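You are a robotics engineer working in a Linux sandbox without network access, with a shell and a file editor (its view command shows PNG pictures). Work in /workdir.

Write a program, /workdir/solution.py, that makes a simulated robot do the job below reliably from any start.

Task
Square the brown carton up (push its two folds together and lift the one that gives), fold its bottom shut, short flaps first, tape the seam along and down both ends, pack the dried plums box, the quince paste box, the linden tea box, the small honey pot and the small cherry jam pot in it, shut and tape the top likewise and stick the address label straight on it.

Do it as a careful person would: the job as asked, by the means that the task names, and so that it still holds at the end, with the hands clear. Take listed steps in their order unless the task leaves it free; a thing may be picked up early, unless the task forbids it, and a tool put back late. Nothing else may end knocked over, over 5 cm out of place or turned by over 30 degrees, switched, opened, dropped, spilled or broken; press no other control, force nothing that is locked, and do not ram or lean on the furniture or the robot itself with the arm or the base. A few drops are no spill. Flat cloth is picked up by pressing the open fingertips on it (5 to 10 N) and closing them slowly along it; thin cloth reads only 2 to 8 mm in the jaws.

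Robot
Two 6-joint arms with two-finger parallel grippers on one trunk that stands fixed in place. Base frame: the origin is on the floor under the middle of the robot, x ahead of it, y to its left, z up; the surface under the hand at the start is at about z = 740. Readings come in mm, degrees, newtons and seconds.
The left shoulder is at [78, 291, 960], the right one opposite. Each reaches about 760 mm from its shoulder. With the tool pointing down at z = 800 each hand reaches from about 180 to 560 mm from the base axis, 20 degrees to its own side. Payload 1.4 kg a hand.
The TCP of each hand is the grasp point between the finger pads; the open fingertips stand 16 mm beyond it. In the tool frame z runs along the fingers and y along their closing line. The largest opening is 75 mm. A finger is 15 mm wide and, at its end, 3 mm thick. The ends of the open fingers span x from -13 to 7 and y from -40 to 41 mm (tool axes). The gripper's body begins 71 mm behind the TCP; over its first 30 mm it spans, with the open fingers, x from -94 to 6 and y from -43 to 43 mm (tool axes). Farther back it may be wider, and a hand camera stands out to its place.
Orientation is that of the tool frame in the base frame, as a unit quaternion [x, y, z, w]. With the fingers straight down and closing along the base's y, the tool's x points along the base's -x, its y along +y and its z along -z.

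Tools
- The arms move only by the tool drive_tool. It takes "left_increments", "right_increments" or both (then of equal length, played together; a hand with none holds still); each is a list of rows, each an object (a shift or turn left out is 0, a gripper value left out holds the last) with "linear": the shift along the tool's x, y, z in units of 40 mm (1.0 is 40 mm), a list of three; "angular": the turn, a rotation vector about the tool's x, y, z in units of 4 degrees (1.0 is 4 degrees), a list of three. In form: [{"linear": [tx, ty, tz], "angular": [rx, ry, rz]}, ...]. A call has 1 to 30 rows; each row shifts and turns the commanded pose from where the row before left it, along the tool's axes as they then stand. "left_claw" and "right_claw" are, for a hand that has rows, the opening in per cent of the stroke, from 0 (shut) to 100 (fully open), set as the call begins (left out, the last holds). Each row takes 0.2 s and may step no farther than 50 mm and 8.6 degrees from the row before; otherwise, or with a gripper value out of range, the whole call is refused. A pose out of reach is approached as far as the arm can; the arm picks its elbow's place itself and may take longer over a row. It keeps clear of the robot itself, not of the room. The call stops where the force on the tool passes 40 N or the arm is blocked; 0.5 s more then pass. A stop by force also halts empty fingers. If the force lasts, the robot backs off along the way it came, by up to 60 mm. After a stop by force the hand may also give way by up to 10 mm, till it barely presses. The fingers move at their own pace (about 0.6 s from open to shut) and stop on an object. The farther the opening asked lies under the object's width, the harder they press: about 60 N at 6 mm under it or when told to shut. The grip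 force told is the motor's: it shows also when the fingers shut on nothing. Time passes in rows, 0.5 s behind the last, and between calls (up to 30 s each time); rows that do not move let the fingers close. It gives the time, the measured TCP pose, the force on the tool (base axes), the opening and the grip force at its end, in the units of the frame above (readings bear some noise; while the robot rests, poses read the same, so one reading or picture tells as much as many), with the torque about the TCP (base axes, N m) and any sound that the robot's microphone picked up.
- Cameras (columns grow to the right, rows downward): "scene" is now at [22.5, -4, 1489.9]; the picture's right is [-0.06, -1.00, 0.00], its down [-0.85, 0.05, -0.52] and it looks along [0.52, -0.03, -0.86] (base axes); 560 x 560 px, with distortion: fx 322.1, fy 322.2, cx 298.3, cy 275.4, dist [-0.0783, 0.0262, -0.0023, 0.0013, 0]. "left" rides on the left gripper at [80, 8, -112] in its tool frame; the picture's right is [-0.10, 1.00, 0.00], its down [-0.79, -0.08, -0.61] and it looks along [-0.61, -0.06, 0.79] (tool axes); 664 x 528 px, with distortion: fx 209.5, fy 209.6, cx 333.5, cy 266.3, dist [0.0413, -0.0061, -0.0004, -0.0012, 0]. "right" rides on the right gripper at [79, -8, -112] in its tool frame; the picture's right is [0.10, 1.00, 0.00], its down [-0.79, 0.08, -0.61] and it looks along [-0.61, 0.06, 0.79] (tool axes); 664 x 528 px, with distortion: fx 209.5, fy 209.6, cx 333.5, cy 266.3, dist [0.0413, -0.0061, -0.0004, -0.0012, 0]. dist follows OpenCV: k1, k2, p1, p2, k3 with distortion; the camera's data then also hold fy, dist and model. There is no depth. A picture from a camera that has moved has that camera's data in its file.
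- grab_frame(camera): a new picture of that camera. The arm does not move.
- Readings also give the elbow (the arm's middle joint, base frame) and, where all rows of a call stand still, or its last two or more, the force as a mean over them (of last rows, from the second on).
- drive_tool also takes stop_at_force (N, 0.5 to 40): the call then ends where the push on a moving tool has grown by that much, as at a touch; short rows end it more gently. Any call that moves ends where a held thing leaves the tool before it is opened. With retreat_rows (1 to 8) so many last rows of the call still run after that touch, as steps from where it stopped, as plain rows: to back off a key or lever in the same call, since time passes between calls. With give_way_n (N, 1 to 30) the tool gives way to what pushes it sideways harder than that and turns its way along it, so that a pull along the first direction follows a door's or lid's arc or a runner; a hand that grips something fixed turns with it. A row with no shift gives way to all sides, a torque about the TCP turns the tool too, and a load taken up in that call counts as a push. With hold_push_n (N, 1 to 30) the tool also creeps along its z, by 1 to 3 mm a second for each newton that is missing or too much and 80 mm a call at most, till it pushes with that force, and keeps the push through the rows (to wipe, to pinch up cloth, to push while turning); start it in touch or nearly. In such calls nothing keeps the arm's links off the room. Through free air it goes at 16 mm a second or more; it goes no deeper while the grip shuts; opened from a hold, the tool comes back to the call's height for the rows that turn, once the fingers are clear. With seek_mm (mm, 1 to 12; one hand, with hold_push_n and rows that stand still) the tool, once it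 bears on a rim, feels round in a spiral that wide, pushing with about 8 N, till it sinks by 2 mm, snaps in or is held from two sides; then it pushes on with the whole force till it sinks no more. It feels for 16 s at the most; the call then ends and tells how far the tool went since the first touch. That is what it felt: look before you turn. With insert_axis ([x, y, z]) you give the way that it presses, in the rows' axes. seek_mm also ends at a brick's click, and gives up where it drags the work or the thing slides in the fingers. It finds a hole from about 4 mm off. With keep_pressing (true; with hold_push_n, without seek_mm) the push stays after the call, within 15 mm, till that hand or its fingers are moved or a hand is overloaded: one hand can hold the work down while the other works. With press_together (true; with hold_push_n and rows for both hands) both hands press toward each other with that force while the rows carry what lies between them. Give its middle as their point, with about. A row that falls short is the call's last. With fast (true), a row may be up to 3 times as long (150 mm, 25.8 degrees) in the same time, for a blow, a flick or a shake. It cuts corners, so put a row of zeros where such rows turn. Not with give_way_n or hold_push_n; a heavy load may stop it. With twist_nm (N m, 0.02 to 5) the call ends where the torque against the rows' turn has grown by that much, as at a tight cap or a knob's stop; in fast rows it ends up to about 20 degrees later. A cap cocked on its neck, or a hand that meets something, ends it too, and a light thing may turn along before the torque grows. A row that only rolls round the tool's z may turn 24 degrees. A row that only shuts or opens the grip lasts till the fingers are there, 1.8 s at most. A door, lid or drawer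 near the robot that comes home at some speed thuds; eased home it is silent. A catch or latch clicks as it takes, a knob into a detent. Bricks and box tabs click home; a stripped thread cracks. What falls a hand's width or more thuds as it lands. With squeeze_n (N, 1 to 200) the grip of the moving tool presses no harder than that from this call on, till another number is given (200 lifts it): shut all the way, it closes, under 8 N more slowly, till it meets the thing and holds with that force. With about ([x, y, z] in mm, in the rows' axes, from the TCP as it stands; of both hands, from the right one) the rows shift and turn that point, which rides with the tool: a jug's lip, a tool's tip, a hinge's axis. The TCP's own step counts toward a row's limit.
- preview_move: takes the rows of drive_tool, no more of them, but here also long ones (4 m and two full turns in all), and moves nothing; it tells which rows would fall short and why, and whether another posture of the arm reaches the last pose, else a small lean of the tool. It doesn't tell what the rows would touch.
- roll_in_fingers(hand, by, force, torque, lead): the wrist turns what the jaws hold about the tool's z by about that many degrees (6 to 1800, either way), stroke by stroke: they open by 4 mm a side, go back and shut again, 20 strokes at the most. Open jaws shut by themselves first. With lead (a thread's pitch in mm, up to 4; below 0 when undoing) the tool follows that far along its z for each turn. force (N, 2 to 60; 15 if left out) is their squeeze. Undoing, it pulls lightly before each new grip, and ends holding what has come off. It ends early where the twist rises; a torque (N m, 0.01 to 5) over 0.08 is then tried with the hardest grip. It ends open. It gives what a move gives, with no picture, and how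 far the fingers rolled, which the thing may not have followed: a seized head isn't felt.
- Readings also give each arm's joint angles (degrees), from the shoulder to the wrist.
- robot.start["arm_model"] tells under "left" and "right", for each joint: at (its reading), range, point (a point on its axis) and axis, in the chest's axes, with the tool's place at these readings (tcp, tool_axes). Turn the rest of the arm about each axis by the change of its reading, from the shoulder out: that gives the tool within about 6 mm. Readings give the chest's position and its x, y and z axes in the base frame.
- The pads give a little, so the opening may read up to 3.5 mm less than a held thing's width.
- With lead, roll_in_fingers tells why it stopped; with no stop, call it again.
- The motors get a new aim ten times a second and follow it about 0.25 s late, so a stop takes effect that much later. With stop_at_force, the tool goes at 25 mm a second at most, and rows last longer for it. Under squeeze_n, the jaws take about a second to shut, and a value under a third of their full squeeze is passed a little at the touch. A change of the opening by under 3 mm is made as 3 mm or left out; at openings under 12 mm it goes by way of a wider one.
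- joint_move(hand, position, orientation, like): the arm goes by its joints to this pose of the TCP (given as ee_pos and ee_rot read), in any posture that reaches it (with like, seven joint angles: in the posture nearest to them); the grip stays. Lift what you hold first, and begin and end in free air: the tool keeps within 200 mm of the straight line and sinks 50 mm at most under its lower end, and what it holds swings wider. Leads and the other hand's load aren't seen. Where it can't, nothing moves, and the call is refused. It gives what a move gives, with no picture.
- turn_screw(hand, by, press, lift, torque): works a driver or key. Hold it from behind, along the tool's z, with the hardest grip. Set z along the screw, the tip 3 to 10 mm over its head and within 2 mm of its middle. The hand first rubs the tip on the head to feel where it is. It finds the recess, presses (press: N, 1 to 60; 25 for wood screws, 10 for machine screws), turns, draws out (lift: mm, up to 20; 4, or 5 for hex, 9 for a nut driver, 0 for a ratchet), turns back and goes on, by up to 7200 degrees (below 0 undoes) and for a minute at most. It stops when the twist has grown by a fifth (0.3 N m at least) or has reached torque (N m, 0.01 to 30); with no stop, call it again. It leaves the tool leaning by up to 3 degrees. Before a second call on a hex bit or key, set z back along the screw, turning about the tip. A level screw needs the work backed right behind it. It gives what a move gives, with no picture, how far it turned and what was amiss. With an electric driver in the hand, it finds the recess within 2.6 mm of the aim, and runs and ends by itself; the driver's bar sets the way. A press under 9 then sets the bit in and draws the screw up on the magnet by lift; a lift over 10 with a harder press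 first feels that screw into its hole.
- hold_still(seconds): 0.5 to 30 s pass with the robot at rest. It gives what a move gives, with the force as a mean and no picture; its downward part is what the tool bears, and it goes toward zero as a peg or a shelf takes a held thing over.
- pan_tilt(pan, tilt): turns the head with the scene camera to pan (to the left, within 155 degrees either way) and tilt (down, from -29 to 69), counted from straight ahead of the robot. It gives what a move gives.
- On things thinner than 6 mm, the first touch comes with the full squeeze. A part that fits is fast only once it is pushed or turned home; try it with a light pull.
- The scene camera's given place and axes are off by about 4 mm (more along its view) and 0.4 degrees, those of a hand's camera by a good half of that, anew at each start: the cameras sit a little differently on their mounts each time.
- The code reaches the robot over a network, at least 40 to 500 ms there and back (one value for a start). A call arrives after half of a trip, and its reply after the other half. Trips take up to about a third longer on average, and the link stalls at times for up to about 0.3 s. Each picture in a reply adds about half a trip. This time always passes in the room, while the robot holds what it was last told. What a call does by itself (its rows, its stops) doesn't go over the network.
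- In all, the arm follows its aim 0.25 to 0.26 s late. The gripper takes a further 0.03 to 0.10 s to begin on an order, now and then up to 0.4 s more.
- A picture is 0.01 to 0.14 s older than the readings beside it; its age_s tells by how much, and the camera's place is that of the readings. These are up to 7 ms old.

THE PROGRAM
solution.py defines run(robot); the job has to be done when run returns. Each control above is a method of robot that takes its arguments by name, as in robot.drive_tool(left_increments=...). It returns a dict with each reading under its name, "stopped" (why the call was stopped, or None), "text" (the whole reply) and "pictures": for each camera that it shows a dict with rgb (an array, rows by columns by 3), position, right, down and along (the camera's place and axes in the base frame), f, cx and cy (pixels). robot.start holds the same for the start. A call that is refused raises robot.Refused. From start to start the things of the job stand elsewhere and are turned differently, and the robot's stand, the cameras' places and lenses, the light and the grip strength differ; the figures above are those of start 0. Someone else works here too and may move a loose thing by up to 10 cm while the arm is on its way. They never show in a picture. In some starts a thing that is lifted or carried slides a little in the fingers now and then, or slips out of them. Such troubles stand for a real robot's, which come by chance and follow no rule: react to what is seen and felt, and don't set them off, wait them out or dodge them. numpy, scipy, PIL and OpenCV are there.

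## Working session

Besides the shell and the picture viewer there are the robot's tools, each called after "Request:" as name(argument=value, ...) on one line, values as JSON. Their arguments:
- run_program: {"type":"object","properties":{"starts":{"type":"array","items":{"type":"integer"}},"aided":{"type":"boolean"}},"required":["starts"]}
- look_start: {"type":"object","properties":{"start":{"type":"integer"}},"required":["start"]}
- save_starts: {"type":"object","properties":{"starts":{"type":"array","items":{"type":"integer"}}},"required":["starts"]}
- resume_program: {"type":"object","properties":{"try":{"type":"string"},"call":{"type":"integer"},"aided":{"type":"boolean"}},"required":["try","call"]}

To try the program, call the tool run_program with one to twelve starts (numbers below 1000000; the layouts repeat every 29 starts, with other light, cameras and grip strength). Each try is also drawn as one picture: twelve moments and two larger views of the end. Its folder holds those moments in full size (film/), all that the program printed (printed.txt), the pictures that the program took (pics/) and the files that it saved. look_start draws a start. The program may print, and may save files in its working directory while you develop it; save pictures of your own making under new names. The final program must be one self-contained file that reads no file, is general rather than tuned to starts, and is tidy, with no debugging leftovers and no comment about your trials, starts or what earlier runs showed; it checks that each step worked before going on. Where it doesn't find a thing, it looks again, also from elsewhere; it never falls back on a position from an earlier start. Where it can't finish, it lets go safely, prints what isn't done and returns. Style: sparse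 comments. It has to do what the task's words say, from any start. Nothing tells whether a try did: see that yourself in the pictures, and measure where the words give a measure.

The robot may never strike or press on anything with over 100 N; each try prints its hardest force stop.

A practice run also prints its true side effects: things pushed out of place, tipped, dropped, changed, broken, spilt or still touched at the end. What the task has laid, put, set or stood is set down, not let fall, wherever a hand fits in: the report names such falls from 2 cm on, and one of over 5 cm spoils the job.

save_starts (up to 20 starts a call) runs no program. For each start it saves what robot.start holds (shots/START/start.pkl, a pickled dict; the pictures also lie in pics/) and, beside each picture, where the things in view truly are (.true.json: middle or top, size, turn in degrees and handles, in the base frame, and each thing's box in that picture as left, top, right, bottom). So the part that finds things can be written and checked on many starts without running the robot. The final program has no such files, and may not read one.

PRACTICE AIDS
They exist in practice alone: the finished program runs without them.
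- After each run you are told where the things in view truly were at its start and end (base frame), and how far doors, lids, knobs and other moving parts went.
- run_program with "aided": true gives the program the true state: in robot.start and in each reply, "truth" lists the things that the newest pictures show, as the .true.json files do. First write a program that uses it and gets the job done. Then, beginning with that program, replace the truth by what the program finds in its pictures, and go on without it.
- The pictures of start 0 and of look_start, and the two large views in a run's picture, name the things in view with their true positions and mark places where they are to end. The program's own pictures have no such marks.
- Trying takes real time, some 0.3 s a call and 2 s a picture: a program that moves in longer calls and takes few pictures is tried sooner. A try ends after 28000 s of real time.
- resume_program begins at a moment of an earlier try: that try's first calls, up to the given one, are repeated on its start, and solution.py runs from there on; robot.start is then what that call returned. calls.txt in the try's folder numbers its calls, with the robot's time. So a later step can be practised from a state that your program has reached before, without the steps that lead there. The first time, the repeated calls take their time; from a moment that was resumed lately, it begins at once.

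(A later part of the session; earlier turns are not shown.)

```bash
cd /workdir; cat src/c_stroke.py dev/rig.py solution.py
```

```text
from b_motion import *


# ---------------------------------------------------------------- choosing how to hold the tool

TIP = np.array([-1., 0, 15])


def attitudes():
    leans = [(0, 0)] + [(lean, way) for lean in range(12, 85, 12) for way in np.arange(0, 360, 360 / round(lean / 2.6))]
    return np.array([turn(level(way), lean) @ DOWN @ turn(Z, roll) for lean, way in leans for roll in range(0, 360, 15)])


ATTITUDES = attitudes()


def place_tool(axes, points, point=TIP):
    poses = np.tile(np.eye(4), (len(axes), 1, 1))
    poses[:, :3, :3], poses[:, :3, 3] = axes, points - axes @ point
    return poses


def stroke_room(mover, arm, poses, blocks, point=TIP, ignore=('carton',)):
    """How good each pose is for touching something at a point of the tool: clearance in mm, capped."""
    q, reach = arm.joints(poses)
    score = np.full(len(poses), -99.)
    good = np.flatnonzero(reach > 2)
    if len(good):
        balls = arm.balls(q[good])
        away = np.linalg.norm(balls[0, :, :3] - apply(poses[good[0]], point), axis=1)
        excused = np.clip(16 - away / 5, 0, None) + 99 * (away < 10)
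        near = np.min([(box_distance(balls, *b) + excused).min(-1) for b in blocks], 0)
        far = mover.room(arm, q[good], 0, ignore, alone=not mover.other(arm).busy)
        score[good] = np.minimum.reduce([near, far + 10, reach[good] * 1.5, np.full(len(good), 22)])
    return q, score


def plan_stroke(mover, arm, keys, point=TIP, ignore=('carton',)):
    """Tool axes for each key (a place for the point, and the blocks about it), turning as little as it can."""
    layers, total = [], None
    for place, blocks in keys:
        q, score = stroke_room(mover, arm, place_tool(ATTITUDES, place, point), blocks, point, ignore)
        best = np.argsort(-score + np.abs(q - [0, 30, 90, 20, 90, 0]) @ [0, .01, .01, .02, .03, .01])[:500]
        best = best[score[best] > -99]
        if not len(best):
            raise Trouble('the %s hand cannot reach a place' % arm.side)
        q, cost = q[best], (22 - score[best]) ** 2 / 10
        back = None
        if layers:
            change = np.linalg.norm((q[:, None] - layers[-1][1]) * [1, 1, 1, 1, 1, .6], axis=-1)
            steps = total + (change / 15) ** 2
            back, cost = steps.argmin(1), cost + steps.min(1)
        layers.append((best, q, back, score[best]))
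        total = cost
    pick, axes, scores = total.argmin(), [], []
    for best, _, back, score in layers[::-1]:
        axes.insert(0, ATTITUDES[best[pick]])
        scores.insert(0, score[pick])
        pick = None if back is None else back[pick]
    return np.array(axes), np.array(scores)


def blend(axes, marks, values):
    return Slerp(marks, Rotation.from_matrix(axes))(np.clip(values, marks[0], marks[-1])).as_matrix()


# ---------------------------------------------------------------- the standing carton

HALF = np.array([111.7, 76.5, 50.5])      # to the middle of the card; x runs along the seam
FLAP, CARD = 75.5, 3.5
SHORT_FLAPS, LONG_FLAPS = ((1, 0), (-1, 0)), ((0, 1), (0, -1))


def flap_frame(box, flap, angle, end=1):
    """At the hinge: x along it, y out of the flap's outer face, z toward its free edge."""
    out = np.array([*flap, 0.])
    hinge = out * HALF + Z * end * (HALF[2] - CARD * abs(flap[0]))
    c, s = np.cos(np.radians(angle)), np.sin(np.radians(angle))
    y, z = out * c + Z * end * s, Z * end * c - out * s
    return box @ frame(hinge, np.c_[np.cross(y, z), y, z])


def panels(box, angles):
    """The walls and the upper flaps as blocks."""
    blocks = []
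    for flap in SHORT_FLAPS + LONG_FLAPS:
        width = 2 * HALF[abs(flap[0])]
        blocks.append(block(flap_frame(box, flap, 0) @ frame([0, 0, -88]), [width + CARD, CARD, 176]))
        blocks.append(block(flap_frame(box, flap, angles[flap]) @ frame([0, 0, FLAP / 2]), [width - 9, CARD, FLAP]))
    return blocks


def screen(point, normal, thick=16):
    """An upright partition that keeps two hands apart."""
    return block(frame(point + Z * 200, turn(Z, heading(normal))), [thick, 420, 600])


def best_hold(mover, arms, holds, stages, ignore=('carton',), point=np.zeros(3), excuse=30, penalty=0.):
    """The arm and the tool pose, relative to a moving thing, that leave the most room over all its stages.

    A stage is (pose of the thing, mm that the tool stands back, blocks about it). Parts of the hand within excuse of the point may touch."""
    best = (-np.inf, None, None)
    for arm in arms:
        q, reach = arm.joints(np.array([pose @ holds @ frame(-Z * back) for pose, back, _ in stages]))
        score = np.minimum(reach.min(0) * 1.5, 22) - 99 * (np.abs(np.diff(q, axis=0)).max((0, 2), initial=0) > 90)
        good = np.flatnonzero(score > 3)
        if not len(good):
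            continue
        away = np.linalg.norm(hand_balls(arm.width)[:, :3] - point, axis=1) < excuse
        excused = np.r_[np.zeros(LINK_BALLS), away * 99., np.zeros(len(arm.load))]
        for row, (_, _, blocks) in zip(q[:, good], stages):
            balls = arm.balls(row)
            near = [(box_distance(balls, *b) + excused).min(-1) + 8 for b in blocks]
            score[good] = np.min([score[good], mover.room(arm, row, 0, ignore, alone=not mover.other(arm).busy) + 10, *near], 0)
        score = score - penalty - np.abs(q - [0, 30, 90, 20, 90, 0]).mean(0) @ [0, .005, .005, .01, .015, .005]
        pick = good[score[good].argmax()]
        best = max(best, (score[pick], arm, holds[pick]), key=lambda b: b[0])
    return best


def flap_holds(flap):
    """Pinches of a long flap's ends, in its frame."""
    return np.array([frame([along, 0, radius], turn(Y, slant * np.sign(along)) @ pointing(-Z, Y * flip))
                     for along in (-97, 97) for slant in range(40, 111, 10) for flip in (1, -1) for radius in (58, 46)])
"""dev wrapper round Mover: logging, truth, resume state, dry runs"""
import sys,pickle,glob,traceback; sys.path[:0]=['/workdir/src','/workdir/dev']
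from c_stroke import *
np.set_printoptions(precision=1,suppress=True,linewidth=190)
LOG=open('log.txt','w')
def log(*a): print(*a,file=LOG,flush=True)
CAL={'left':([0.07,-0.24,1.23,-1.04,1.12,5.24],[-1.8,-1.9,0,-0.05,-0.39,0.03]),'right':([-0.16,-0.6,1.43,-1.2,0.25,6.6],[2.3,-1.5,-4,0.06,0.09,0.09])}
def P(x,y,z,yaw=0,pitch=0,roll=0): return frame([x,y,z],turn(Z,yaw)@turn(Y,-pitch)@DOWN@turn(Z,roll))
def tip(T,t=(0,0,15)): return T@frame(-np.array(t,float))
class Rig(Mover):
    dry=None; states=[]; truth={}
    def __init__(s,robot):
        real=robot.start
        if 'arm_model' not in real or 'left' not in real.get('pictures',{}): robot.start=pickle.load(open('/workdir/shots/12/start.pkl','rb'))
        super().__init__(robot); robot.start=s.reply=real; s.mem={}; s.n=0; s.k=0
        for h,a in s.arms.items():
            a.offset=np.array(CAL[h][0]); a.lens=nudge(a.lens,np.array(CAL[h][1])); a.read(real); a.reset()
        rec=s.dry[0] if s.dry else None
        if real['time']>0 and not s.dry:
            for f in sorted(glob.glob('/workdir/runs/*/state.pkl'))[::-1]:
                r=[r for r in pickle.load(open(f,'rb')) if abs(r[0]-real['time'])<.06 and np.allclose(r[1],list(real['left_ee_pos'])+list(real['right_ee_pos']),atol=.5)]
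                if r: rec=r[-1]; log('resumed',f); break
            else: raise Trouble('no state')
        if rec:
            arms,s.mem=pickle.loads(rec[2])
            for h in SIDES: vars(s.arms[h]).update(vars(arms[h]))
        s.blocks=s.mem.setdefault('blocks',s.blocks)
        s.world(real.get('truth') or [])
    def world(s,truth):
        for t in truth:
            if 'size' in t and 'centre' in t and not t['name'].startswith(('brown','address')) and not(t['name']=='red tape gun' and s.mem.get('held')):
                if t['name']!='leaflet': s.blocks[t['name']]=[block(frame(t['centre'],turn(Z,t['yaw'])),t['size'])]
        s.blocks.setdefault('leaflet',[block(frame([790,-50,880]),[80,420,280])])
    def keep(s,r):
        if s.dry: return
        s.states.append((r['time'],list(r['left_ee_pos'])+list(r['right_ee_pos']),pickle.dumps((s.arms,s.mem)))); pickle.dump(s.states,open('state.pkl','wb'))
    def take(s,r):
        s.n+=1
        if s.dry:
            for a in s.arms.values(): a.read_q=a.aim-a.offset; a.read_pose=a.forward(a.read_q)
            return r
        super().take(r); s.keep(r)
        extra=[l for l in r['text'].split('\n') if not l.startswith(('left_','right_','time','chest','head','left joints','right joints','stops so far')) and l]
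        if extra: log('   TEXT',*extra)
        if 'out of reach' in r['text']: raise Trouble('fell short')
        return r
    def drive(s,paths,leads=None,**k):
        n=max(map(len,paths.values())); B={}
        for a in s.arms.values():
            B[a]=a.balls(np.array(padded(paths.get(a,[a.aim]),n))-a.offset+np.array(padded((leads or {}).get(a,[a.lead]),n)))
        o=['%s self %.0f'%(a.side,d) for a in paths for d in[s.self_room(B[a]).min()] if d<0]
        d=ball_distance(*B.values()).min(); o+=['arms %.0f'%d]*int(d<30)
        for a in paths:
            b=a.balls(paths[a])
            o+=['%s %s %.0f'%(a.side,nm,d) for nm,bl in s.blocks.items() if nm not in('carton','table') for d in [min(box_distance(b,*x).min() for x in bl)] if d<3]
        if o: (print if s.dry else log)('WARN line',[f for f in traceback.extract_stack() if f.filename.endswith('solution.py')][-1].lineno,*o)
        ok=super().drive(paths,leads,**k)
        if not ok: s.keep(s.reply)
        return ok
    def grip(s,a,mm,**k):
        if s.dry: a.width=mm
        w=super().grip(a,mm,**k); log(a.side,'grip',w); return w
    def force(s,a):
        lag=a.sent_q-a.read_q-a.rub*DEADBAND*.7; M=np.degrees(a.jacobian(a.q)[1][:3].T/1000/STIFFNESS[:,None])/DEADBAND[:,None]
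        return np.linalg.lstsq(M,lag/DEADBAND,rcond=None)[0]
    def rep(s,*arms):
        for a in arms: log('  ',a.side,'at',a.pose[:3,3],'err',gap(a.goal,a.pose),'F',s.force(a),'w',a.width)
    def wait(s,t): s.take(s.robot.hold_still(seconds=t))
    def look(s,c):
        g=s.robot.grab_frame(camera=c); p=g['pictures'][c]
        T=camera_pose(p) if c=='scene' else s.arms[c].pose@s.arms[c].lens
        if not s.dry: pickle.dump((c,p,T,{h:(a.pose,a.width) for h,a in s.arms.items()},g.get('truth')),open('shot%02d.pkl'%s.k,'wb'))
        s.k+=1; s.truth={t['name']:t for t in g.get('truth') or []}
        if not s.dry: s.world(s.truth.values()); s.keep(g if 'left_ee_pos' in g else dict(s.reply,time=g.get('time',-1)))
        return p
    def box(s,cams=('scene',),guess=None):
        """true carton frame: origin mid box, x to right wall, y to front wall, z to top"""
        if s.dry:
            if guess is not None: s.mem['B']=guess
            B=s.mem['B']; s.a=s.mem['a']
        else:
            T={}
            for c in cams: s.look(c); T.update(s.truth)
            a=next((t['now'] for n,t in T.items() if n.endswith(('left wall','right wall'))),None) or next((180-t['now'] for n,t in T.items() if n.endswith('back wall')),90)
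            c,n=np.cos(np.radians(a)),np.sin(np.radians(a)); k=153.
            mid={'front':np.array([0,k/2]),'back':np.array([k*c,k/2-k*n]),'left':np.array([-111.5+k*c/2,k/2-k*n/2]),'right':np.array([111.5+k*c/2,k/2-k*n/2])}
            P_,Q=[],[]; fl=s.mem.setdefault('flaps',{})
            for nm,t in T.items():
                w=nm.split()
                if nm=='brown carton': P_.append([0,k/2,0]); Q.append(t['centre'])
                elif nm=='brown carton inside': P_.append([0,0,-44.5]); Q.append(t['top'])
                elif nm.endswith('wall'): P_.append([*mid[w[2]],0]); Q.append(t['centre'])
                elif nm.endswith('flap'): P_.append([*mid[w[2]],(51 if w[2] in('front','back') else 47)*(1 if w[3]=='top' else -1)]); Q.append(t['pivot']); fl[w[2][0]+w[3][0]]=t['now']
            P_,Q=np.array(P_),np.array(Q); R,res=Rotation.align_vectors(Q-Q.mean(0),P_-P_.mean(0)); R=R.as_matrix()
            B=frame(Q.mean(0)-R@P_.mean(0),R)
            log('#%d t=%.0f BOX a=%.1f'%(s.k-1,s.reply['time'],a),B[:3,3],'x',(B[:3,0]*100).round(),'z',(B[:3,2]*100).round(),'res %.1f'%(res/len(Q)**.5),' '.join('%s%s=%.0f'%(n.split()[2][0],n.split()[3][0],t['now']) for n,t in sorted(T.items()) if 'flap' in n and abs(t['now'])>1.5))
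            s.a=s.mem['a']=a; s.mem['B']=B
        fl=s.mem.get('flaps',{}); ext=[51+76*max(max(np.cos(np.radians(fl.get(w+e,0))),0) for w in 'fblr') for e in 'bt']
        s.blocks['carton']=[block(B@frame([0,0,(ext[1]-ext[0])/2]),[227,157,sum(ext)])]
        if not s.dry: s.keep(dict(s.reply))
        return B
def mframe(B):
    y=B[:3,0]*np.sign(B[1,0]); return frame(B[:3,3],turn(Z,heading(y)-90))
def uframe(B):
    """standing carton: x along the seam toward the left, z up"""
    x=B[:3,0]*np.sign(B[1,0]); return frame(B[:3,3],turn(Z,heading(x)))
def describe(R): z=R[:,2]; return '(lean %.0f to %.0f, x to %.0f)'%(np.degrees(np.arccos(-z[2])),heading(z),heading(R[:,0]))
def flap_plan(b,arm,U,flap,marks,angles,pair=None,radius=55,along=0,wall=None):
    keys=[]
    for m in marks:
        an={**angles,flap:m}
        if pair: an[pair]=m
        keys.append((apply(flap_frame(U,flap,m),[along,4+22*(m==0),radius+15*(m==0)]),panels(U,an)+([wall] if wall else [])))
    axes,sc=plan_stroke(b,arm,keys)
    (print if b.dry else log)(arm.side,flap,sc,*[describe(R) for R in axes])
    def path(A,out=0,N=0):
        F=[flap_frame(U,flap,a) for a in A]
        return arm,place_tool(blend(axes,marks,A),np.array([apply(f,[along,4+out,radius]) for f in F])),np.array([-f[:3,1] for f in F])*np.reshape(N,(-1,1))
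    return path
HOME={'left':P(300,230,1030,0,10),'right':P(300,-230,1030,0,10)}
def home(b,*arms):
    for a in arms or b.arms.values(): b.travel(a,HOME[a.side])
def pinch_fold(b,flap,U,U2,U3,an,N=8,tq=250,top=76):
    L=b.left; w=L.width; L.width=4; rest=.6*(top-7)+3
    st=[(flap_frame(U2,flap,m),0,panels(U2,{**an,flap:m})) for m in np.linspace(0,top,4)]
    st=[(flap_frame(U,flap,0),50,[]),(flap_frame(U,flap,0),0,[])]+st+[(flap_frame(U3,flap,rest),k,[]) for k in(0,50)]
    s,a,h=best_hold(b,[L],flap_holds(flap),st); L.width=w
    (print if b.dry else log)('%.0f'%s,h[:3,3],h[:3,2]*100,h[:3,0]*100)
    at=lambda m,U=U2:flap_frame(U,flap,m)@h
    b.grip(L,36); b.travel(L,at(0,U)@frame([0,0,-50]),margin=10); b.slide(L,at(0,U)); b.settle(L); b.grip(L,0)
    b.slide(L,frame([0,0,2])@at(0,U),frame([0,0,2])@at(0),at(0),mm=8); b.box(guess=U2)
    def W(m):
        F=flap_frame(U2,flap,m); f=-Z*N; ax=np.cross(F[:3,1],F[:3,2])
        return np.r_[f,np.cross(F[:3,3]-at(m)[:3,3],f)+ax*tq]
    def fold(m0,m): A=np.linspace(m0,m,int(abs(m-m0)/3)+2)[1:]; b.push((L,[at(x) for x in A],[W(x) for x in A]))
    fold(0,40); b.box(); fold(40,top); b.box()
    b.push((L,[at(x) for x in np.linspace(top,rest,8)])); b.slide(L,at(rest,U3),mm=8); b.grip(L,36); b.slide(L,at(rest,U3)@frame([0,0,-50])); an[flap]=rest-3
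    return uframe(b.box(guess=U3))
ROLLER=np.array([206,-33,0.])
GRIP=frame([12,0,-3],turn(Y,-35)@DOWN)
BACK=frame([25,0,-3],turn(Y,-20)@DOWN@turn(Z,180))
GUN=np.vstack([chain([-72,0,0],[40,0,0],17,5),*[[[100+28*np.cos(t),26+28*np.sin(t),0,30]] for t in np.arange(0,6.2,.9)],*[chain([150,-15,z],[200,-25,z],19,3) for z in(-12,12)]])
def pickgun(b,G,hold,a=None):
    a=a or b.right; T=G@hold; b.grip(a,60); b.travel(a,T@frame([0,0,-60])); b.slide(a,T,mm=8); b.settle(a); b.grip(a,0)
    b.blocks.pop('red tape gun',None); b.mem['held']=1; b.mem['hold']=hold
    a.weight=4.5; a.middle=apply(inverse(hold),[76,14,5]); a.load=np.c_[apply(inverse(hold),GUN[:,:3]),GUN[:,3]]
    b.slide(a,frame([0,0,20])@T,mm=4); b.slide(a,frame([0,0,120])@T)
def gunat(U,s,h,th):
    """roller axis at s along the seam, h over the carton's middle; travels toward +x"""
    return U@frame([s,0,h],np.c_[-Z,-X,Y]@turn(Z,-th))@frame(-ROLLER)
def roof(U,along,h,lean=30,flip=1):
    return U@tip(frame([along,0,HALF[2]+2+h],turn(Y,lean)@pointing(-Z,Y*flip)),TIP)
def seam(d):
    """roller axis (s,h) and inward normal at distance d along the tape's way; d=0 at the first edge's start of rounding"""
    a,t,r=HALF[0]+1.8,HALF[2]+1.8,12; q=r*np.pi/2
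    if d<0: ang,p=0,(-a,t+d)
    elif d<q: ang,p=d/r,(-a,t)
    elif d<q+2*a: ang,p=np.pi/2,(d-q-a,t)
    elif d<2*q+2*a: ang,p=(d-2*a)/r,(a,t)
    else: ang,p=np.pi,(a,t-(d-2*q-2*a))
    n=np.array([np.cos(ang),0,-np.sin(ang)]); return np.array([p[0],0,p[1]])-r*n,n
def roll(b,U,D,th,N,out=0,pull=0,**k):
    R=b.right; hold=b.mem['hold']; D,th,N,out=np.broadcast_arrays(np.atleast_1d(D),th,N,out); Ts,Ws=[],[]
    for d,t,f,o in zip(D,th,N,out):
        p,n=seam(d); p=p-o*n; T=gunat(U,p[0],p[2],t)@hold; F=U[:3,:3]@(n*f+np.cross(n,Y)*pull)
        Ts.append(T); Ws.append(np.r_[F,np.cross(apply(U,p)-T[:3,3],F)])
    return b.follow(R,Ts,np.array(Ws),apply(inverse(hold),ROLLER),[U[:3,:3]@seam(d)[1] if f>0 else None for d,f in zip(D,N)],**k)
def gunlog(b,U):
    R=b.right; G=R.pose@inverse(b.mem['hold']); t=b.truth.get('red tape gun')
    log('   roller',apply(inverse(U),apply(G,ROLLER)),'true-est',U[:3,:3].T@(t['centre']-apply(G,[66.7,17.7,0])) if t else None,'F',-U[:3,:3].T@(b.reply['right_ft_force']+Z*R.weight),'bias',R.bias,[n for n in b.truth if 'tape' in n and 'gun' not in n])
import sys; sys.path.insert(0,'/workdir/dev')
from rig import *
def run(robot):
    b=Rig(robot); L,R=b.left,b.right
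    R.weight=4.5; R.middle=apply(inverse(BACK),[76,14,5]); R.lead=np.zeros(6); b.anchor(R)
    U=uframe(b.box()); U=U@frame([2,-5,-2])
    def see(): b.box(); gunlog(b,U)
    roll(b,U,-55,10,0,np.linspace(24,10,4)); b.settle(R); see()
    roll(b,U,-55,10,0,np.linspace(8,1,6)); roll(b,U,-55,10,np.linspace(1,5,3)); see()
    roll(b,U,np.arange(-54,0,3),10,5); see()
    roll(b,U,np.arange(0,20,1.5),10,4); see()
    roll(b,U,np.arange(20,70,4),10,6); see()
    roll(b,U,np.arange(72,120,4),10,6); see()
```

```bash
cd /workdir; cat dev/rig0.py dev/steps.py dev/dry.py dev/last.sh dev/mont.py dev/view.py dev/cam.py; cat runs/050_start12/log.txt | cut -c1-230
```

```text
import sys; sys.path[:0]=['/workdir/src','/workdir/dev']
from a_core import *
import pickle
np.set_printoptions(precision=1,suppress=True,linewidth=190)
LOG=open('log.txt','w') if __name__!='__main__' else None
def log(*a): print(*a,file=LOG,flush=True)
CAL={'left':([0.07,-0.24,1.23,-1.04,1.12,5.24],[-1.8,-1.9,0,-0.05,-0.39,0.03]),'right':([-0.16,-0.6,1.43,-1.2,0.25,6.6],[2.3,-1.5,-4,0.06,0.09,0.09])}
class Rig:
    def __init__(s,robot):
        s.robot=robot; s.last=robot.start; s.n=0; s.shots=[]
        if 'arm_model' not in robot.start or 'left' not in robot.start.get('pictures',{}):
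            st=pickle.load(open('/workdir/shots/12/start.pkl','rb'))
        else: st=robot.start
        s.arms={h:Arm(st,h) for h in SIDES}
        for h,a in s.arms.items():
            a.offset=np.array(CAL[h][0]); m=np.array(CAL[h][1]); a.lens=nudge(a.lens,m); a.read(robot.start); a.reset()
        s.mem={}
        if robot.start['time']>0:
            import glob
            for f in sorted(glob.glob('/workdir/runs/*/state.pkl'))[::-1]:
                rec=[r for r in pickle.load(open(f,'rb')) if abs(r[0]-robot.start['time'])<.06 and np.allclose(r[1],list(robot.start['left_ee_pos'])+list(robot.start['right_ee_pos']),atol=.5)]
                if rec: s.arms,s.mem=pickle.loads(rec[-1][2]); log('resumed',f); break
            else: raise Trouble('no state')
        s.left,s.right=s.arms['left'],s.arms['right']
    states=[]
    def keep(s,r):
        s.states.append((r['time'],list(r['left_ee_pos'])+list(r['right_ee_pos']),pickle.dumps((s.arms,s.mem)))); pickle.dump(s.states,open('state.pkl','wb'))
    def take(s,r):
        s.last=r; s.n+=1
        for a in s.arms.values(): a.read(r)
        s.keep(r)
        return r
    def drive(s,paths,leads={},rest=2,**kw):
        n=max(len(p) for p in paths.values())+rest; rows={}
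        s.check(paths,leads,n)
        for h,p in paths.items():
            a=s.arms[h]; l=list(leads.get(h,[a.lead]*len(p)))
            rows[h]=a.rows(list(p)+[p[-1]]*(n-len(p)),l+[l[-1]]*(n-len(l)))
        flat={h:[] for h in paths}
        for i in range(n):
            m=max(len(r[i]) for r in rows.values())
            for h in paths: flat[h]+=rows[h][i]+[{}]*(m-len(rows[h][i]))
        n=len(flat[h]); k=int(np.ceil(n/np.ceil(n/30)))
        for i in range(0,n,k):
            r=s.take(s.robot.drive_tool(**{h+'_increments':f[i:i+k] for h,f in flat.items()},**kw))
            extra=[l for l in r['text'].split('\n') if not l.startswith(('left_','right_','time','chest','head','left joints','right joints','stops so far')) and l]
            if extra: log('   TEXT',*extra)
            if 'out of reach' in r['text']: raise Trouble('fell short')
            if r['stopped']:
                log('   STOPPED',r['stopped'])
                for h in paths: s.arms[h].reset()
                return False
        return True
    def check(s,paths,leads,n):
        B={}
        for h,a in s.arms.items():
            p=list(paths.get(h,[a.aim])); l=list(leads.get(h,[a.lead]*len(p))); p=[q-a.offset+d for q,d in zip(p,l)]
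            B[h]=arm_balls(a,[a.forward(q) for q in p+[p[-1]]*(n-len(p))],a.width)
        nh=len(hand_balls(0)); o=[]
        for h in paths:
            d=box_distance(B[h][:,:nh],*PLATE).min(); o+=['%s plate %.0f'%(h,d)]*int(d<30)
            d=ball_distance(B[h][:,:nh],B[h][:,nh:nh+5]).min(); o+=['%s own %.0f'%(h,d)]*int(d<15)
        d=ball_distance(B['left'],B['right']).min(); o+=['arms %.0f'%d]*int(d<30)
        if o:
            import traceback; f=[f for f in traceback.extract_stack() if f.filename.endswith('solution.py')][-1]
            (print if getattr(s,'dry',0) else log)('WARN line',f.lineno,*o)
    def go(s,h,*poses,mm=15,deg=None,rest=2,quiet=False,**kw):
        a=s.arms[h]; p=a.solve(route([a.goal,*poses],mm,deg))
        if p is None: q,r=a.joints(route([a.goal,*poses],mm,deg)); raise Trouble('out of reach %s %s row %d/%d q %s'%(h,poses[-1][:3,3],r.argmin(),len(r),q[r.argmin()]))
        ok=s.drive({h:p},rest=rest,**kw)
        if not(quiet or s.quiet): s.rep(h)
        return ok
    def both(s,L,R,rest=2,**kw):
        ps={h:s.arms[h].solve(p) for h,p in(('left',L),('right',R))}
        for h in SIDES:
            if ps[h] is None: raise Trouble('out of reach '+h)
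        ok=s.drive(ps,rest=rest,**kw); s.rep('left'); s.rep('right'); return ok
    def push(s,L=None,R=None,FL=None,FR=None,rest=2,at={},**kw):
        ps={};ls={}
        for h,p,F in(('left',L,FL),('right',R,FR)):
            if p is None: continue
            a=s.arms[h]; ps[h]=a.solve(p)
            if ps[h] is None: q,r=a.joints(p); raise Trouble('out of reach %s row %d/%d q %s at %s'%(h,r.argmin(),len(r),q[r.argmin()],p[r.argmin()][:3,3]))
            F=np.broadcast_to(np.zeros(3) if F is None else F,(len(p),3))
            ls[h]=[a.give(q,f,at.get(h,(0,0,0))) for q,f in zip(ps[h],F)]
        ok=s.drive(ps,ls,rest=rest,**kw)
        for h in ps: s.quiet or s.rep(h)
        return ok
    def jgo(s,h,pose,deg=5,**kw):
        a=s.arms[h]; q=a.solve(pose)
        if q is None: raise Trouble('out of reach %s %s'%(h,pose[:3,3]))
        n=int(np.abs(q-a.aim).max()/deg)+1
        s.drive({h:list(np.linspace(a.aim,q,n+1)[1:])},**kw); s.rep(h)
    def rep(s,h):
        a=s.arms[h]; log(s.n,h,'at',a.pose[:3,3],'err',gap(a.goal,a.pose),'F',s.force(h),'w',a.width,*(['lag',a.sent_q-a.read_q,'q',a.q.round()] if s.verbose else []))
    verbose=False; quiet=False
    def force(s,h):
        a=s.arms[h]; lag=a.sent_q-a.read_q-a.rub*DEADBAND*.7; Jm=a.jacobian(a.q)[1][:3].T/1000
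        M=np.degrees(Jm/STIFFNESS[:,None])/DEADBAND[:,None]
        return np.linalg.lstsq(M,lag/DEADBAND,rcond=None)[0]
    def free(s,h): s.arms[h].lead=np.zeros(6)
    def grip(s,h,pct,**kw):
        if getattr(s,'dry',0): s.arms[h].width=pct*.75
        s.take(s.robot.drive_tool(**{h+'_increments':[{}],h+'_claw':pct},**kw)); log(s.n,h,'grip',s.arms[h].width,s.last[h+'_finger_force'])
    def settle(s,h,n=2):
        a=s.arms[h]
        for i in range(n):
            e=a.aim-a.q
            move=abs(e)>.15; a.rub=np.where(move,np.sign(e),a.rub)
            lag=a.sent_q-a.read_q; was=np.sign(lag-a.lead)
            lead=a.lead+np.where(move&(was==np.sign(e)),e,0)
            s.drive({h:[a.aim]},{h:[lead]},rest=1)
        s.rep(h)
    def look(s,c):
        g=s.robot.grab_frame(camera=c); s.n+=1; p=g['pictures'][c]
        T=camera_pose(p) if c=='scene' else s.arms[c].pose@s.arms[c].lens
        s.shots.append((c,p,T,{h:(a.pose,a.width) for h,a in s.arms.items()},g.get('truth')))
        pickle.dump(s.shots[-1],open('shot%02d.pkl'%(len(s.shots)-1),'wb'))
        s.truth={t['name']:t for t in g.get('truth') or []}
        return p
    def carton(s):
        s.look('scene'); o=[]
        for n,t in s.truth.items():
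            if (n.endswith('left wall') or n.endswith('right wall') or 'flap' in n and abs(t['now'])>1.5): o.append('%s=%.0f'%(''.join(w[0] for w in n.split()[2:]) if 'wall' in n else n.split()[2][:2]+'_'+n.split()[3][0],t['now']))
            if n=='brown carton': o.append('C %s yaw %s tilt %s'%(t['centre'],t['yaw'],t['tilt']))
            if n=='brown carton inside': o.append('I %s'%(t['top']))
        log('   shot',len(s.shots)-1,' '.join(o))
def P(x,y,z,yaw=0,pitch=0,roll=0):
    """yaw: heading of the lean; pitch: lean of the fingers from straight down toward that heading; roll about the fingers"""
    return frame([x,y,z],turn(Z,yaw)@turn(Y,-pitch)@DOWN@turn(Z,roll))
def viewpose(a,cam,target,ok=lambda T:True):
    best=None
    d=unit(np.array(target,float)-cam)
    for up in(25,32,18,38):
        v=np.array([0,-np.sin(np.radians(up)),np.cos(np.radians(up))])
        R0=Rotation.align_vectors([d],[v])[0].as_matrix()
        for r in range(0,360,10):
            T=frame(cam,turn(d,r)@R0)@inverse(a.lens); q=a.solve(T)
            if q is None or not ok(T): continue
            sc=np.abs((q-[0,35,85,30,90,0])*[0,.3,.3,.5,1,.5]).sum()-T[2,3]*.5
            if best is None or sc<best[0]: best=(sc,T)
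        if best: return best[1]
    raise Trouble('no view')
from rig0 import *
def tip(T,t=(0,0,15)): return T@frame(-np.array(t,float))
def kframe(b):
    t={x['name']:x for x in b.robot.start['truth']}['brown carton']
    return frame([*t['centre'][:2],740],turn(Z,t['yaw']+90))
def box(b,cams=('scene',)):
    """true carton frame: origin mid box, x to right wall, y to front wall, z to top"""
    T={}
    if getattr(b,'dry',0) and 'B' in b.mem: b.a=b.mem['a']; return b.mem['B']
    if getattr(b,'dry',0) and 'K' in b.mem: b.a=60; return b.mem['K']@frame([0,0,75],np.c_[-Y,-Z,X])
    for c in cams: b.look(c); T.update(b.truth)
    a=next(t['now'] for n,t in T.items() if n.endswith(('left wall','right wall'))) if any(n.endswith(('left wall','right wall')) for n in T) else 90
    c,s=np.cos(np.radians(a)),np.sin(np.radians(a)); k=146.5+3.5*c
    mid={'front':np.array([0,73.25]),'back':np.array([k*c,73.25-k*s]),'left':np.array([-108.25+k*c/2,73.25-k*s/2]),'right':np.array([108.25+k*c/2,73.25-k*s/2])}
    P_,Q=[],[]
    for n,t in T.items():
        w=n.split()
        if n=='brown carton': P_.append([0,73.25,0]); Q.append(t['centre'])
        elif n=='brown carton inside': P_.append([0,-3,-45]); Q.append(t['top'])
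        elif n.endswith('wall'): P_.append([*mid[w[2]],0]); Q.append(t['centre'])
        elif n.endswith('flap'): P_.append([*mid[w[2]],(51 if w[2] in('front','back') else 47)*(1 if w[3]=='top' else -1)]); Q.append(t['pivot'])
    P_,Q=np.array(P_),np.array(Q); R,res=Rotation.align_vectors(Q-Q.mean(0),P_-P_.mean(0)); R=R.as_matrix()
    B=frame(Q.mean(0)-R@P_.mean(0),R)
    log(b.n,'  BOX a=%.1f'%a,B[:3,3],'x',(B[:3,0]*100).round(),'z',(B[:3,2]*100).round(),'res %.1f'%(res/len(Q)**.5),' '.join('%s_%s=%.0f'%(n.split()[2][:2],n.split()[3][0],t['now']) for n,t in sorted(T.items()) if 'flap' in n and abs(t['now'])>1.5))
    b.a=b.mem['a']=a; b.mem['B']=B; return B
def kfrom(B): return frame([*apply(B,[0,73.25,0])[:2],740],turn(Z,heading(B[:3,0])+90))
def drag(b,h,K,K2,N=6):
    at=lambda K,z=0:tip(K@frame([0,-50,10+z],turn(Y,-20)@DOWN))
    b.jgo(h,at(K,100)); b.go(h,at(K,8),at(K),mm=12)
    k=h[0].upper(); P_=lambda p,F:b.push(**{k:p,'F'+k:F})
    P_([at(K)]*3,np.outer([.4,.7,1],-Z*N))
    d=unit(K2[:3,3]-K[:3,3]); P_(line(at(K),at(K2),6),-Z*N+d*N*.4); P_([at(K2)]*2,-Z*N*.5); P_(line(at(K2),at(K2,100),15),0)
def sqL(K,a,out=0,z=0): return K@tip(frame([0,113+out,z-2+np.interp(a,[60,115],[0,2])],turn(X,-np.interp(a,[0,60,120],[30,30,58]))@DOWN))
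def sqR(K,a,out=0,z=0):
    t=np.radians(a); R=turn(X,np.interp(a,[8,30,90],[6,6,-18]))@turn(Y,-np.interp(a,[10,70],[0,20]))@DOWN
    return K@tip(frame([0,-110-150*np.cos(t)-out,150*np.sin(t)+6+z],R),(0,6,15-np.interp(a,[2,60],[12,10])))
def sqF(K,a):
    t=np.radians(a); d=np.array([0,220+150*np.cos(t),-150*np.sin(t)]); F=np.interp(a,[8,17,30,45,60,90],[22,15,8.5,5.5,4.2,3.2])
    return K[:3,:3]@(unit(d)*F-Z*np.interp(a,[20,60,90],[0,1.2,6]))
def sqgo(b,K,A,D=-Z*4):
    F=np.array([sqF(K,a) for a in A])
    b.push([sqL(K,a) for a in A],[sqR(K,a) for a in A],D-F*[1,1,0],F)
def square(b,K):
    up=frame([0,0,90]); D=-Z*4; t=np.linspace(0,1,6)[1:]; y=K[:3,1]
    b.grip('left',0); b.grip('right',0)
    b.jgo('left',up@sqL(K,2,6)); b.jgo('right',up@sqR(K,2,12))
    b.go('left',sqL(K,2,6,15),sqL(K,2,6,2)); b.go('right',sqR(K,2,12,15),sqR(K,2,12,2))
    b.push(L=[sqL(K,2,6)]*3,FL=np.outer([.4,.7,1],D))
    b.push([sqL(K,2,6-6*s) for s in t],[sqR(K,2,12-12*s) for s in t],D,0)
    F=np.outer(np.linspace(0,22,11)[1:],y)
    b.push([sqL(K,2)]*10,[sqR(K,2)]*10,D-F,F)
    sqgo(b,K,np.arange(3,10.1,1)); box(b)
    sqgo(b,K,np.arange(11,30.1,1.5)); box(b)
    sqgo(b,K,np.arange(32,60.1,2)); box(b)
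ROLLER=np.array([206,-33,0.])
def gframe(b):
    t={x['name']:x for x in b.robot.start['truth']}['red tape gun']
    return frame(t['centre'],turn(Z,t['yaw']))@frame([-66.7,-17.7,0])
GRIP=frame([12,0,-3],turn(Y,-35)@DOWN)
def pickgun(b,G,GRIP=GRIP):
    T=G@GRIP; a=b.right
    b.jgo('right',frame([0,0,110])@T); b.go('right',T@frame([0,0,-50]),T,mm=12,rest=4); b.grip('right',0)
    a.weight=4.2; a.middle=apply(inverse(GRIP),[100,10,0])
    b.go('right',frame([0,0,20])@T,mm=4); b.go('right',frame([0,0,200])@T,rest=5)
def gunpose(p,th,out=-90,GRIP=GRIP):
    z=level(out); return frame(p,np.c_[-Z,np.cross(z,-Z),z]@turn(Z,-th))@frame(-ROLLER)@GRIP
BACK=frame([25,0,-3],turn(Y,-20)@DOWN@turn(Z,180))
def park(b,G2,GRIP=GRIP):
    a=b.right; T=G2@GRIP
    b.go('right',frame([0,0,100])@T,mm=12); b.go('right',frame([0,0,10])@T,frame([0,0,-3])@T,mm=6); a.weight=0; b.push(R=[T]*3)
    b.grip('right',100); b.go('right',frame([0,0,170])@T); b.mem['G']=G2
def vR(K,a,w=36,back=0):
    t=np.radians(a); lean=np.interp(a,[50,100,175],[40,35,4]); l=np.radians(lean)
    d2=w*np.sin(l)/np.sin(t); d1=w*np.cos(l)+d2*np.cos(t)      # along right wall, along top
    c=np.array([0,-108-148*np.cos(t),148*np.sin(t)+4]); inner=c+[0,d1,0]
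    return K@frame(inner,turn(X,lean)@turn(Y,-15)@DOWN)@frame([0,-w/2,-15-back])
def oR(K,a,d=128,out=0):
    t=np.radians(a); u=np.array([0,-np.cos(t),np.sin(t)]); n=np.array([0,-np.sin(t),-np.cos(t)])
    R=turn(X,np.interp(a,[90,110,150,175],[18,35,25,10]))@turn(Y,-20)@DOWN
    return K@tip(frame(np.array([0,-110,2])+u*d+n*(2+out),R)), K[:3,:3]@u, K[:3,:3]@n
def mframe(B):
    y=B[:3,0]*np.sign(B[1,0]); return frame(B[:3,3],turn(Z,heading(y)-90))
def palm(M,h,g,out=0,beta=50):
    s=SIGN[h]; d=turn(Y,-g)@-Z; z=np.cos(np.radians(beta))*d-s*np.sin(np.radians(beta))*Y
    x=-s*np.cos(np.radians(beta))*Y-np.sin(np.radians(beta))*d
    return M@tip(frame([0,s*(110+out),0],np.c_[x,np.cross(z,x),z]),(6,0,15))
def flip(b,M,M2,g0=60,g1=-30,N=6,top=905):
    for h in SIDES:
        b.free(h); b.grip(h,85); b.jgo(h,frame([0,0,70])@palm(M,h,g0,50)); b.go(h,palm(M,h,g0,50),palm(M,h,g0,10))
    def mv(Ms,gs,outs,Ns,**k):
        n=max(np.size(gs),np.size(outs),np.size(Ns),len(Ms)); Ms=Ms*(n//len(Ms)); gs,outs,Ns=[np.broadcast_to(v,n) for v in(gs,outs,Ns)]
        F=np.array([m[:3,1]*f for m,f in zip(Ms,Ns)])
        b.push(*[[palm(m,h,g,o) for m,g,o in zip(Ms,gs,outs)] for h in SIDES],-F,F,**k)
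    mv([M],g0,np.linspace(10,0,5),0); mv([M],g0,0,np.linspace(0,N,6)); box(b)
    U=frame([0,0,top-M[2,3]])@M; U2=frame([0,0,top-M2[2,3]])@M2
    mv(line(M,U,10),g0,0,N); box(b)
    mv([nudge(U,gap(U,U2)*t) for t in np.linspace(0,1,24)],np.linspace(g0,g1,24),0,N); box(b)
    mv(line(U2,M2,6),g1,0,N); box(b); mv([M2],g1,0,np.linspace(N,0,4)); mv([M2],g1,np.linspace(0,60,8),0)
"""dry run of solution.py: python3 dev/dry.py RUN CALL  (or START -)"""
import sys,os,pickle,glob,re,json; sys.path[:0]=['/workdir/src','/workdir/dev','/workdir']
os.makedirs('/tmp/dry',exist_ok=True); os.chdir('/tmp/dry')
from rig import *
run,call=sys.argv[1:3]; n=12 if call!='-' else run
st=pickle.load(open('/workdir/shots/%s/start.pkl'%n,'rb'))
truth=json.load(open('/workdir/shots/%s/pics/000_scene.true.json'%n))['things']; rec=None
if call!='-':
    d=glob.glob('/workdir/runs/%03d_*'%int(run))[0]
    l=[l for l in open(d+'/calls.txt') if re.match(r'\s*%s\b'%call,l)][0]; t=float(re.findall(r'[\d.]+',l)[1])
    recs=pickle.load(open(d+'/state.pkl','rb')); rec=min(recs[::-1],key=lambda r:abs(r[0]-t))
    if abs(rec[0]-t)>.06: print('NO STATE at',l.strip(),'nearest',rec[0])
    if 'blocks' in pickle.loads(rec[2])[1]: truth=[]
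    else: truth=[t for t in truth if 'gun' not in t['name']]
st['truth']=truth
class Mock:
    start=st
    class Refused(Exception): pass
    def grab_frame(s,camera): return st
    def hold_still(s,**k): return st
    def drive_tool(s,**k): return dict(st,stopped=None,text='')
    preview_move=joint_move=drive_tool; pan_tilt=hold_still
Rig.dry=[rec]
import solution
try: solution.run(Mock()); print('dry ok')
except Trouble as e:
    import traceback; fr=traceback.extract_tb(e.__traceback__); print('TROUBLE',e,[(os.path.basename(f.filename),f.lineno) for f in fr[1:]])
    tb=e.__traceback__
    while tb.tb_next: tb=tb.tb_next
    L=tb.tb_frame.f_locals
    for k in('poses','pose'):
        if k in L and 'arm' in L:
            p=np.reshape(L[k],(-1,4,4)); q,r=L['arm'].joints(p); print('row',r.argmin(),'of',len(r),'q',q[r.argmin()],'at',p[r.argmin()][:3,3]); break
#!/bin/bash
# usage: last.sh 'sed-selection of scene pics' [cols] [crop] [scale]
cd /workdir; R=$(ls -d runs/* | tail -1); echo $R; cut -c1-200 $R/log.txt | tail -n ${N:-60}; tail -5 $R/printed.txt
python3 dev/mont.py $(ls $R/pics/*${C:-scene}.png | grep -v 000_ | sed -n "${1:-p}") -c ${2:-3} -s ${4:-1.3} -b ${3:-170,80,450,320}
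import sys
from PIL import Image, ImageDraw
def mont(files,out,cols=3,crop=None,scale=1.0):
    ims=[Image.open(f).convert('RGB') for f in files]
    if crop: ims=[i.crop(crop) for i in ims]
    if scale!=1: ims=[i.resize((int(i.width*scale),int(i.height*scale)),Image.LANCZOS) for i in ims]
    w=max(i.width for i in ims);h=max(i.height for i in ims);cols=min(cols,len(ims))
    W=Image.new('RGB',(w*cols,h*((len(ims)+cols-1)//cols)))
    for k,(i,f) in enumerate(zip(ims,files)):
        ImageDraw.Draw(i).text((3,3),f.split('/')[-1][:-4],fill=(255,255,0))
        W.paste(i,((k%cols)*w,(k//cols)*h))
    W.save(out)
if __name__=='__main__':
    import argparse
    a=argparse.ArgumentParser();a.add_argument('f',nargs='+');a.add_argument('-c',type=int,default=3);a.add_argument('-s',type=float,default=1);a.add_argument('-b');a.add_argument('-o',default='/workdir/dev/m.png')
    a=a.parse_args();mont(a.f,a.o,a.c,tuple(map(int,a.b.split(','))) if a.b else None,a.s)
import sys; sys.path[:0]=['/workdir/src','/workdir/dev']
from a_core import *
from cam import project
import pickle
from PIL import Image, ImageDraw
def plane(c,T,F,u0,u1,v0,v1,res=.25,grid=10,w=0):
    """orthophoto of plane F (u right, v up)"""
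    U,V=np.meshgrid(np.arange(u0,u1,res),np.arange(v1,v0,-res))
    uv,d=project(c,apply(F,np.stack([U,V,U*0+w],-1)),T[:3,3],T[:3,:3]); uv[d<1]=-9
    im=Image.fromarray(cv2.remap(c['rgb'],uv[...,0].astype('f4'),uv[...,1].astype('f4'),cv2.INTER_CUBIC));D=ImageDraw.Draw(im)
    for u in range(int(np.ceil(u0/grid)*grid),u1,grid):
        D.text(((u-u0)/res-6,0),str(u),fill=(255,255,0))
        for v in range(int(np.ceil(v0/grid)*grid),v1,grid):
            D.ellipse([(u-u0)/res-1,(v1-v)/res-1,(u-u0)/res+1,(v1-v)/res+1],fill=(0,255,255))
            if u<u0+grid: D.text((0,(v1-v)/res-5),str(v),fill=(255,255,0))
    return np.array(im)
import numpy as np, cv2
def project(c,X,pos=None,Rc=None):
    pos=c['position'] if pos is None else pos
    Rc=np.c_[c['right'],c['down'],c['along']] if Rc is None else Rc
    v=(np.asarray(X,float)-pos)@Rc; z=np.maximum(v[...,2],1e-3); x=v[...,0]/z;y=v[...,1]/z
    k1,k2,p1,p2,k3=c['dist']; r2=np.minimum(x*x+y*y,5.5); d=1+r2*(k1+r2*(k2+r2*k3))
    return np.stack([c['f']*(x*d+2*p1*x*y+p2*(r2+2*x*x))+c['cx'],c['fy']*(y*d+p1*(r2+2*y*y)+2*p2*x*y)+c['cy']],-1),v[...,2]
def ortho(c,x0,x1,y0,y1,z,res=1,pos=None,Rc=None):
    X,Y=np.meshgrid(np.arange(x1,x0,-res),np.arange(y1,y0,-res),indexing='ij')
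    uv,d=project(c,np.stack([X,Y,np.full_like(X,z,dtype=float)],-1),pos,Rc); uv[d<1]=-9
    return cv2.remap(c['rgb'],uv[...,0].astype('f4'),uv[...,1].astype('f4'),cv2.INTER_CUBIC)
resumed /workdir/runs/046_start12/state.pkl
#0 t=419 BOX a=89.9 [440.3 -62.4 866.2] x [ 50. -86.  -0.] z [  -0.    0. -100.] res 0.5 bb=90 fb=90 lb=90 rb=90
#1 t=429 BOX a=89.9 [440.4 -62.4 866.1] x [ 50. -86.  -0.] z [  -0.    0. -100.] res 0.5 bb=90 fb=90 lb=90 rb=90
   roller [-132.     3.9   -4.9] true-est [-1.4  4.7  3.1] F [ 3.   2.4 -0.2] bias [-0.1  0.2 -0.1  0.4 -0.  -0.2] []
#2 t=435 BOX a=89.9 [440.4 -62.4 866.1] x [ 50. -86.  -0.] z [  -0.    0. -100.] res 0.5 bb=90 fb=90 lb=90 rb=90
   roller [-123.8    0.1   -3.1] true-est [-4.   4.9  3. ] F [ 9.4  5.2 -1.4] bias [ 0.  -0.2  0.1  0.7 -0.7 -0.5] []
   TEXT heard: rip
   TEXT heard: rip
   TEXT heard: rip
#3 t=447 BOX a=89.9 [440.3 -62.4 866.2] x [ 50. -86.  -0.] z [  -0.    0. -100.] res 0.5 bb=90 fb=90 lb=90 rb=90
   roller [-124.     1.1   47.1] true-est [-4.   4.8  2.7] F [4.7 1.1 3.6] bias [-0.3 -0.5 -0.3  0.4 -2.8 -1.5] []
   TEXT heard: rip
   TEXT heard: snap
#4 t=457 BOX a=89.9 [440.3 -62.4 866.2] x [ 50. -86.  -0.] z [  -0.    0. -100.] res 0.5 bb=90 fb=90 lb=90 rb=90
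   roller [-135.6   20.    37.1] true-est [-3.6  7.6 -0.5] F [-0.2 -0.3 -1.9] bias [-0.2  1.7  0.6  0.9  1.8 -3.2] []
#5 t=466 BOX a=89.9 [437.8 -61.4 867.1] x [ 49. -87.   1.] z [   0.   -0. -100.] res 0.5 bb=90 fb=90 lb=90 rb=90
   roller [-114.6   34.6   10.8] true-est [-6.5  6.1  3.8] F [13.4  3.9 -1.1] bias [ 2.   0.5  1.7  7.  -7.   6. ] []
   TEXT stopped in row 3 (left hand): the force on the tool passed its limit at 40 N (the readings are from after the stop); the commanded pose is now the measured one
#6 t=474 BOX a=90.0 [426.5 -51.3 866.1] x [ 44. -90.  -0.] z [   0.    0. -100.] res 0.6 bb=90 fb=90 lb=90 rb=90
   roller [-106.5   51.     1.4] true-est [-2.   5.6  2.1] F [ 0.4 -1.9 -2.9] bias [0. 0. 0. 0. 0. 0.] []
```

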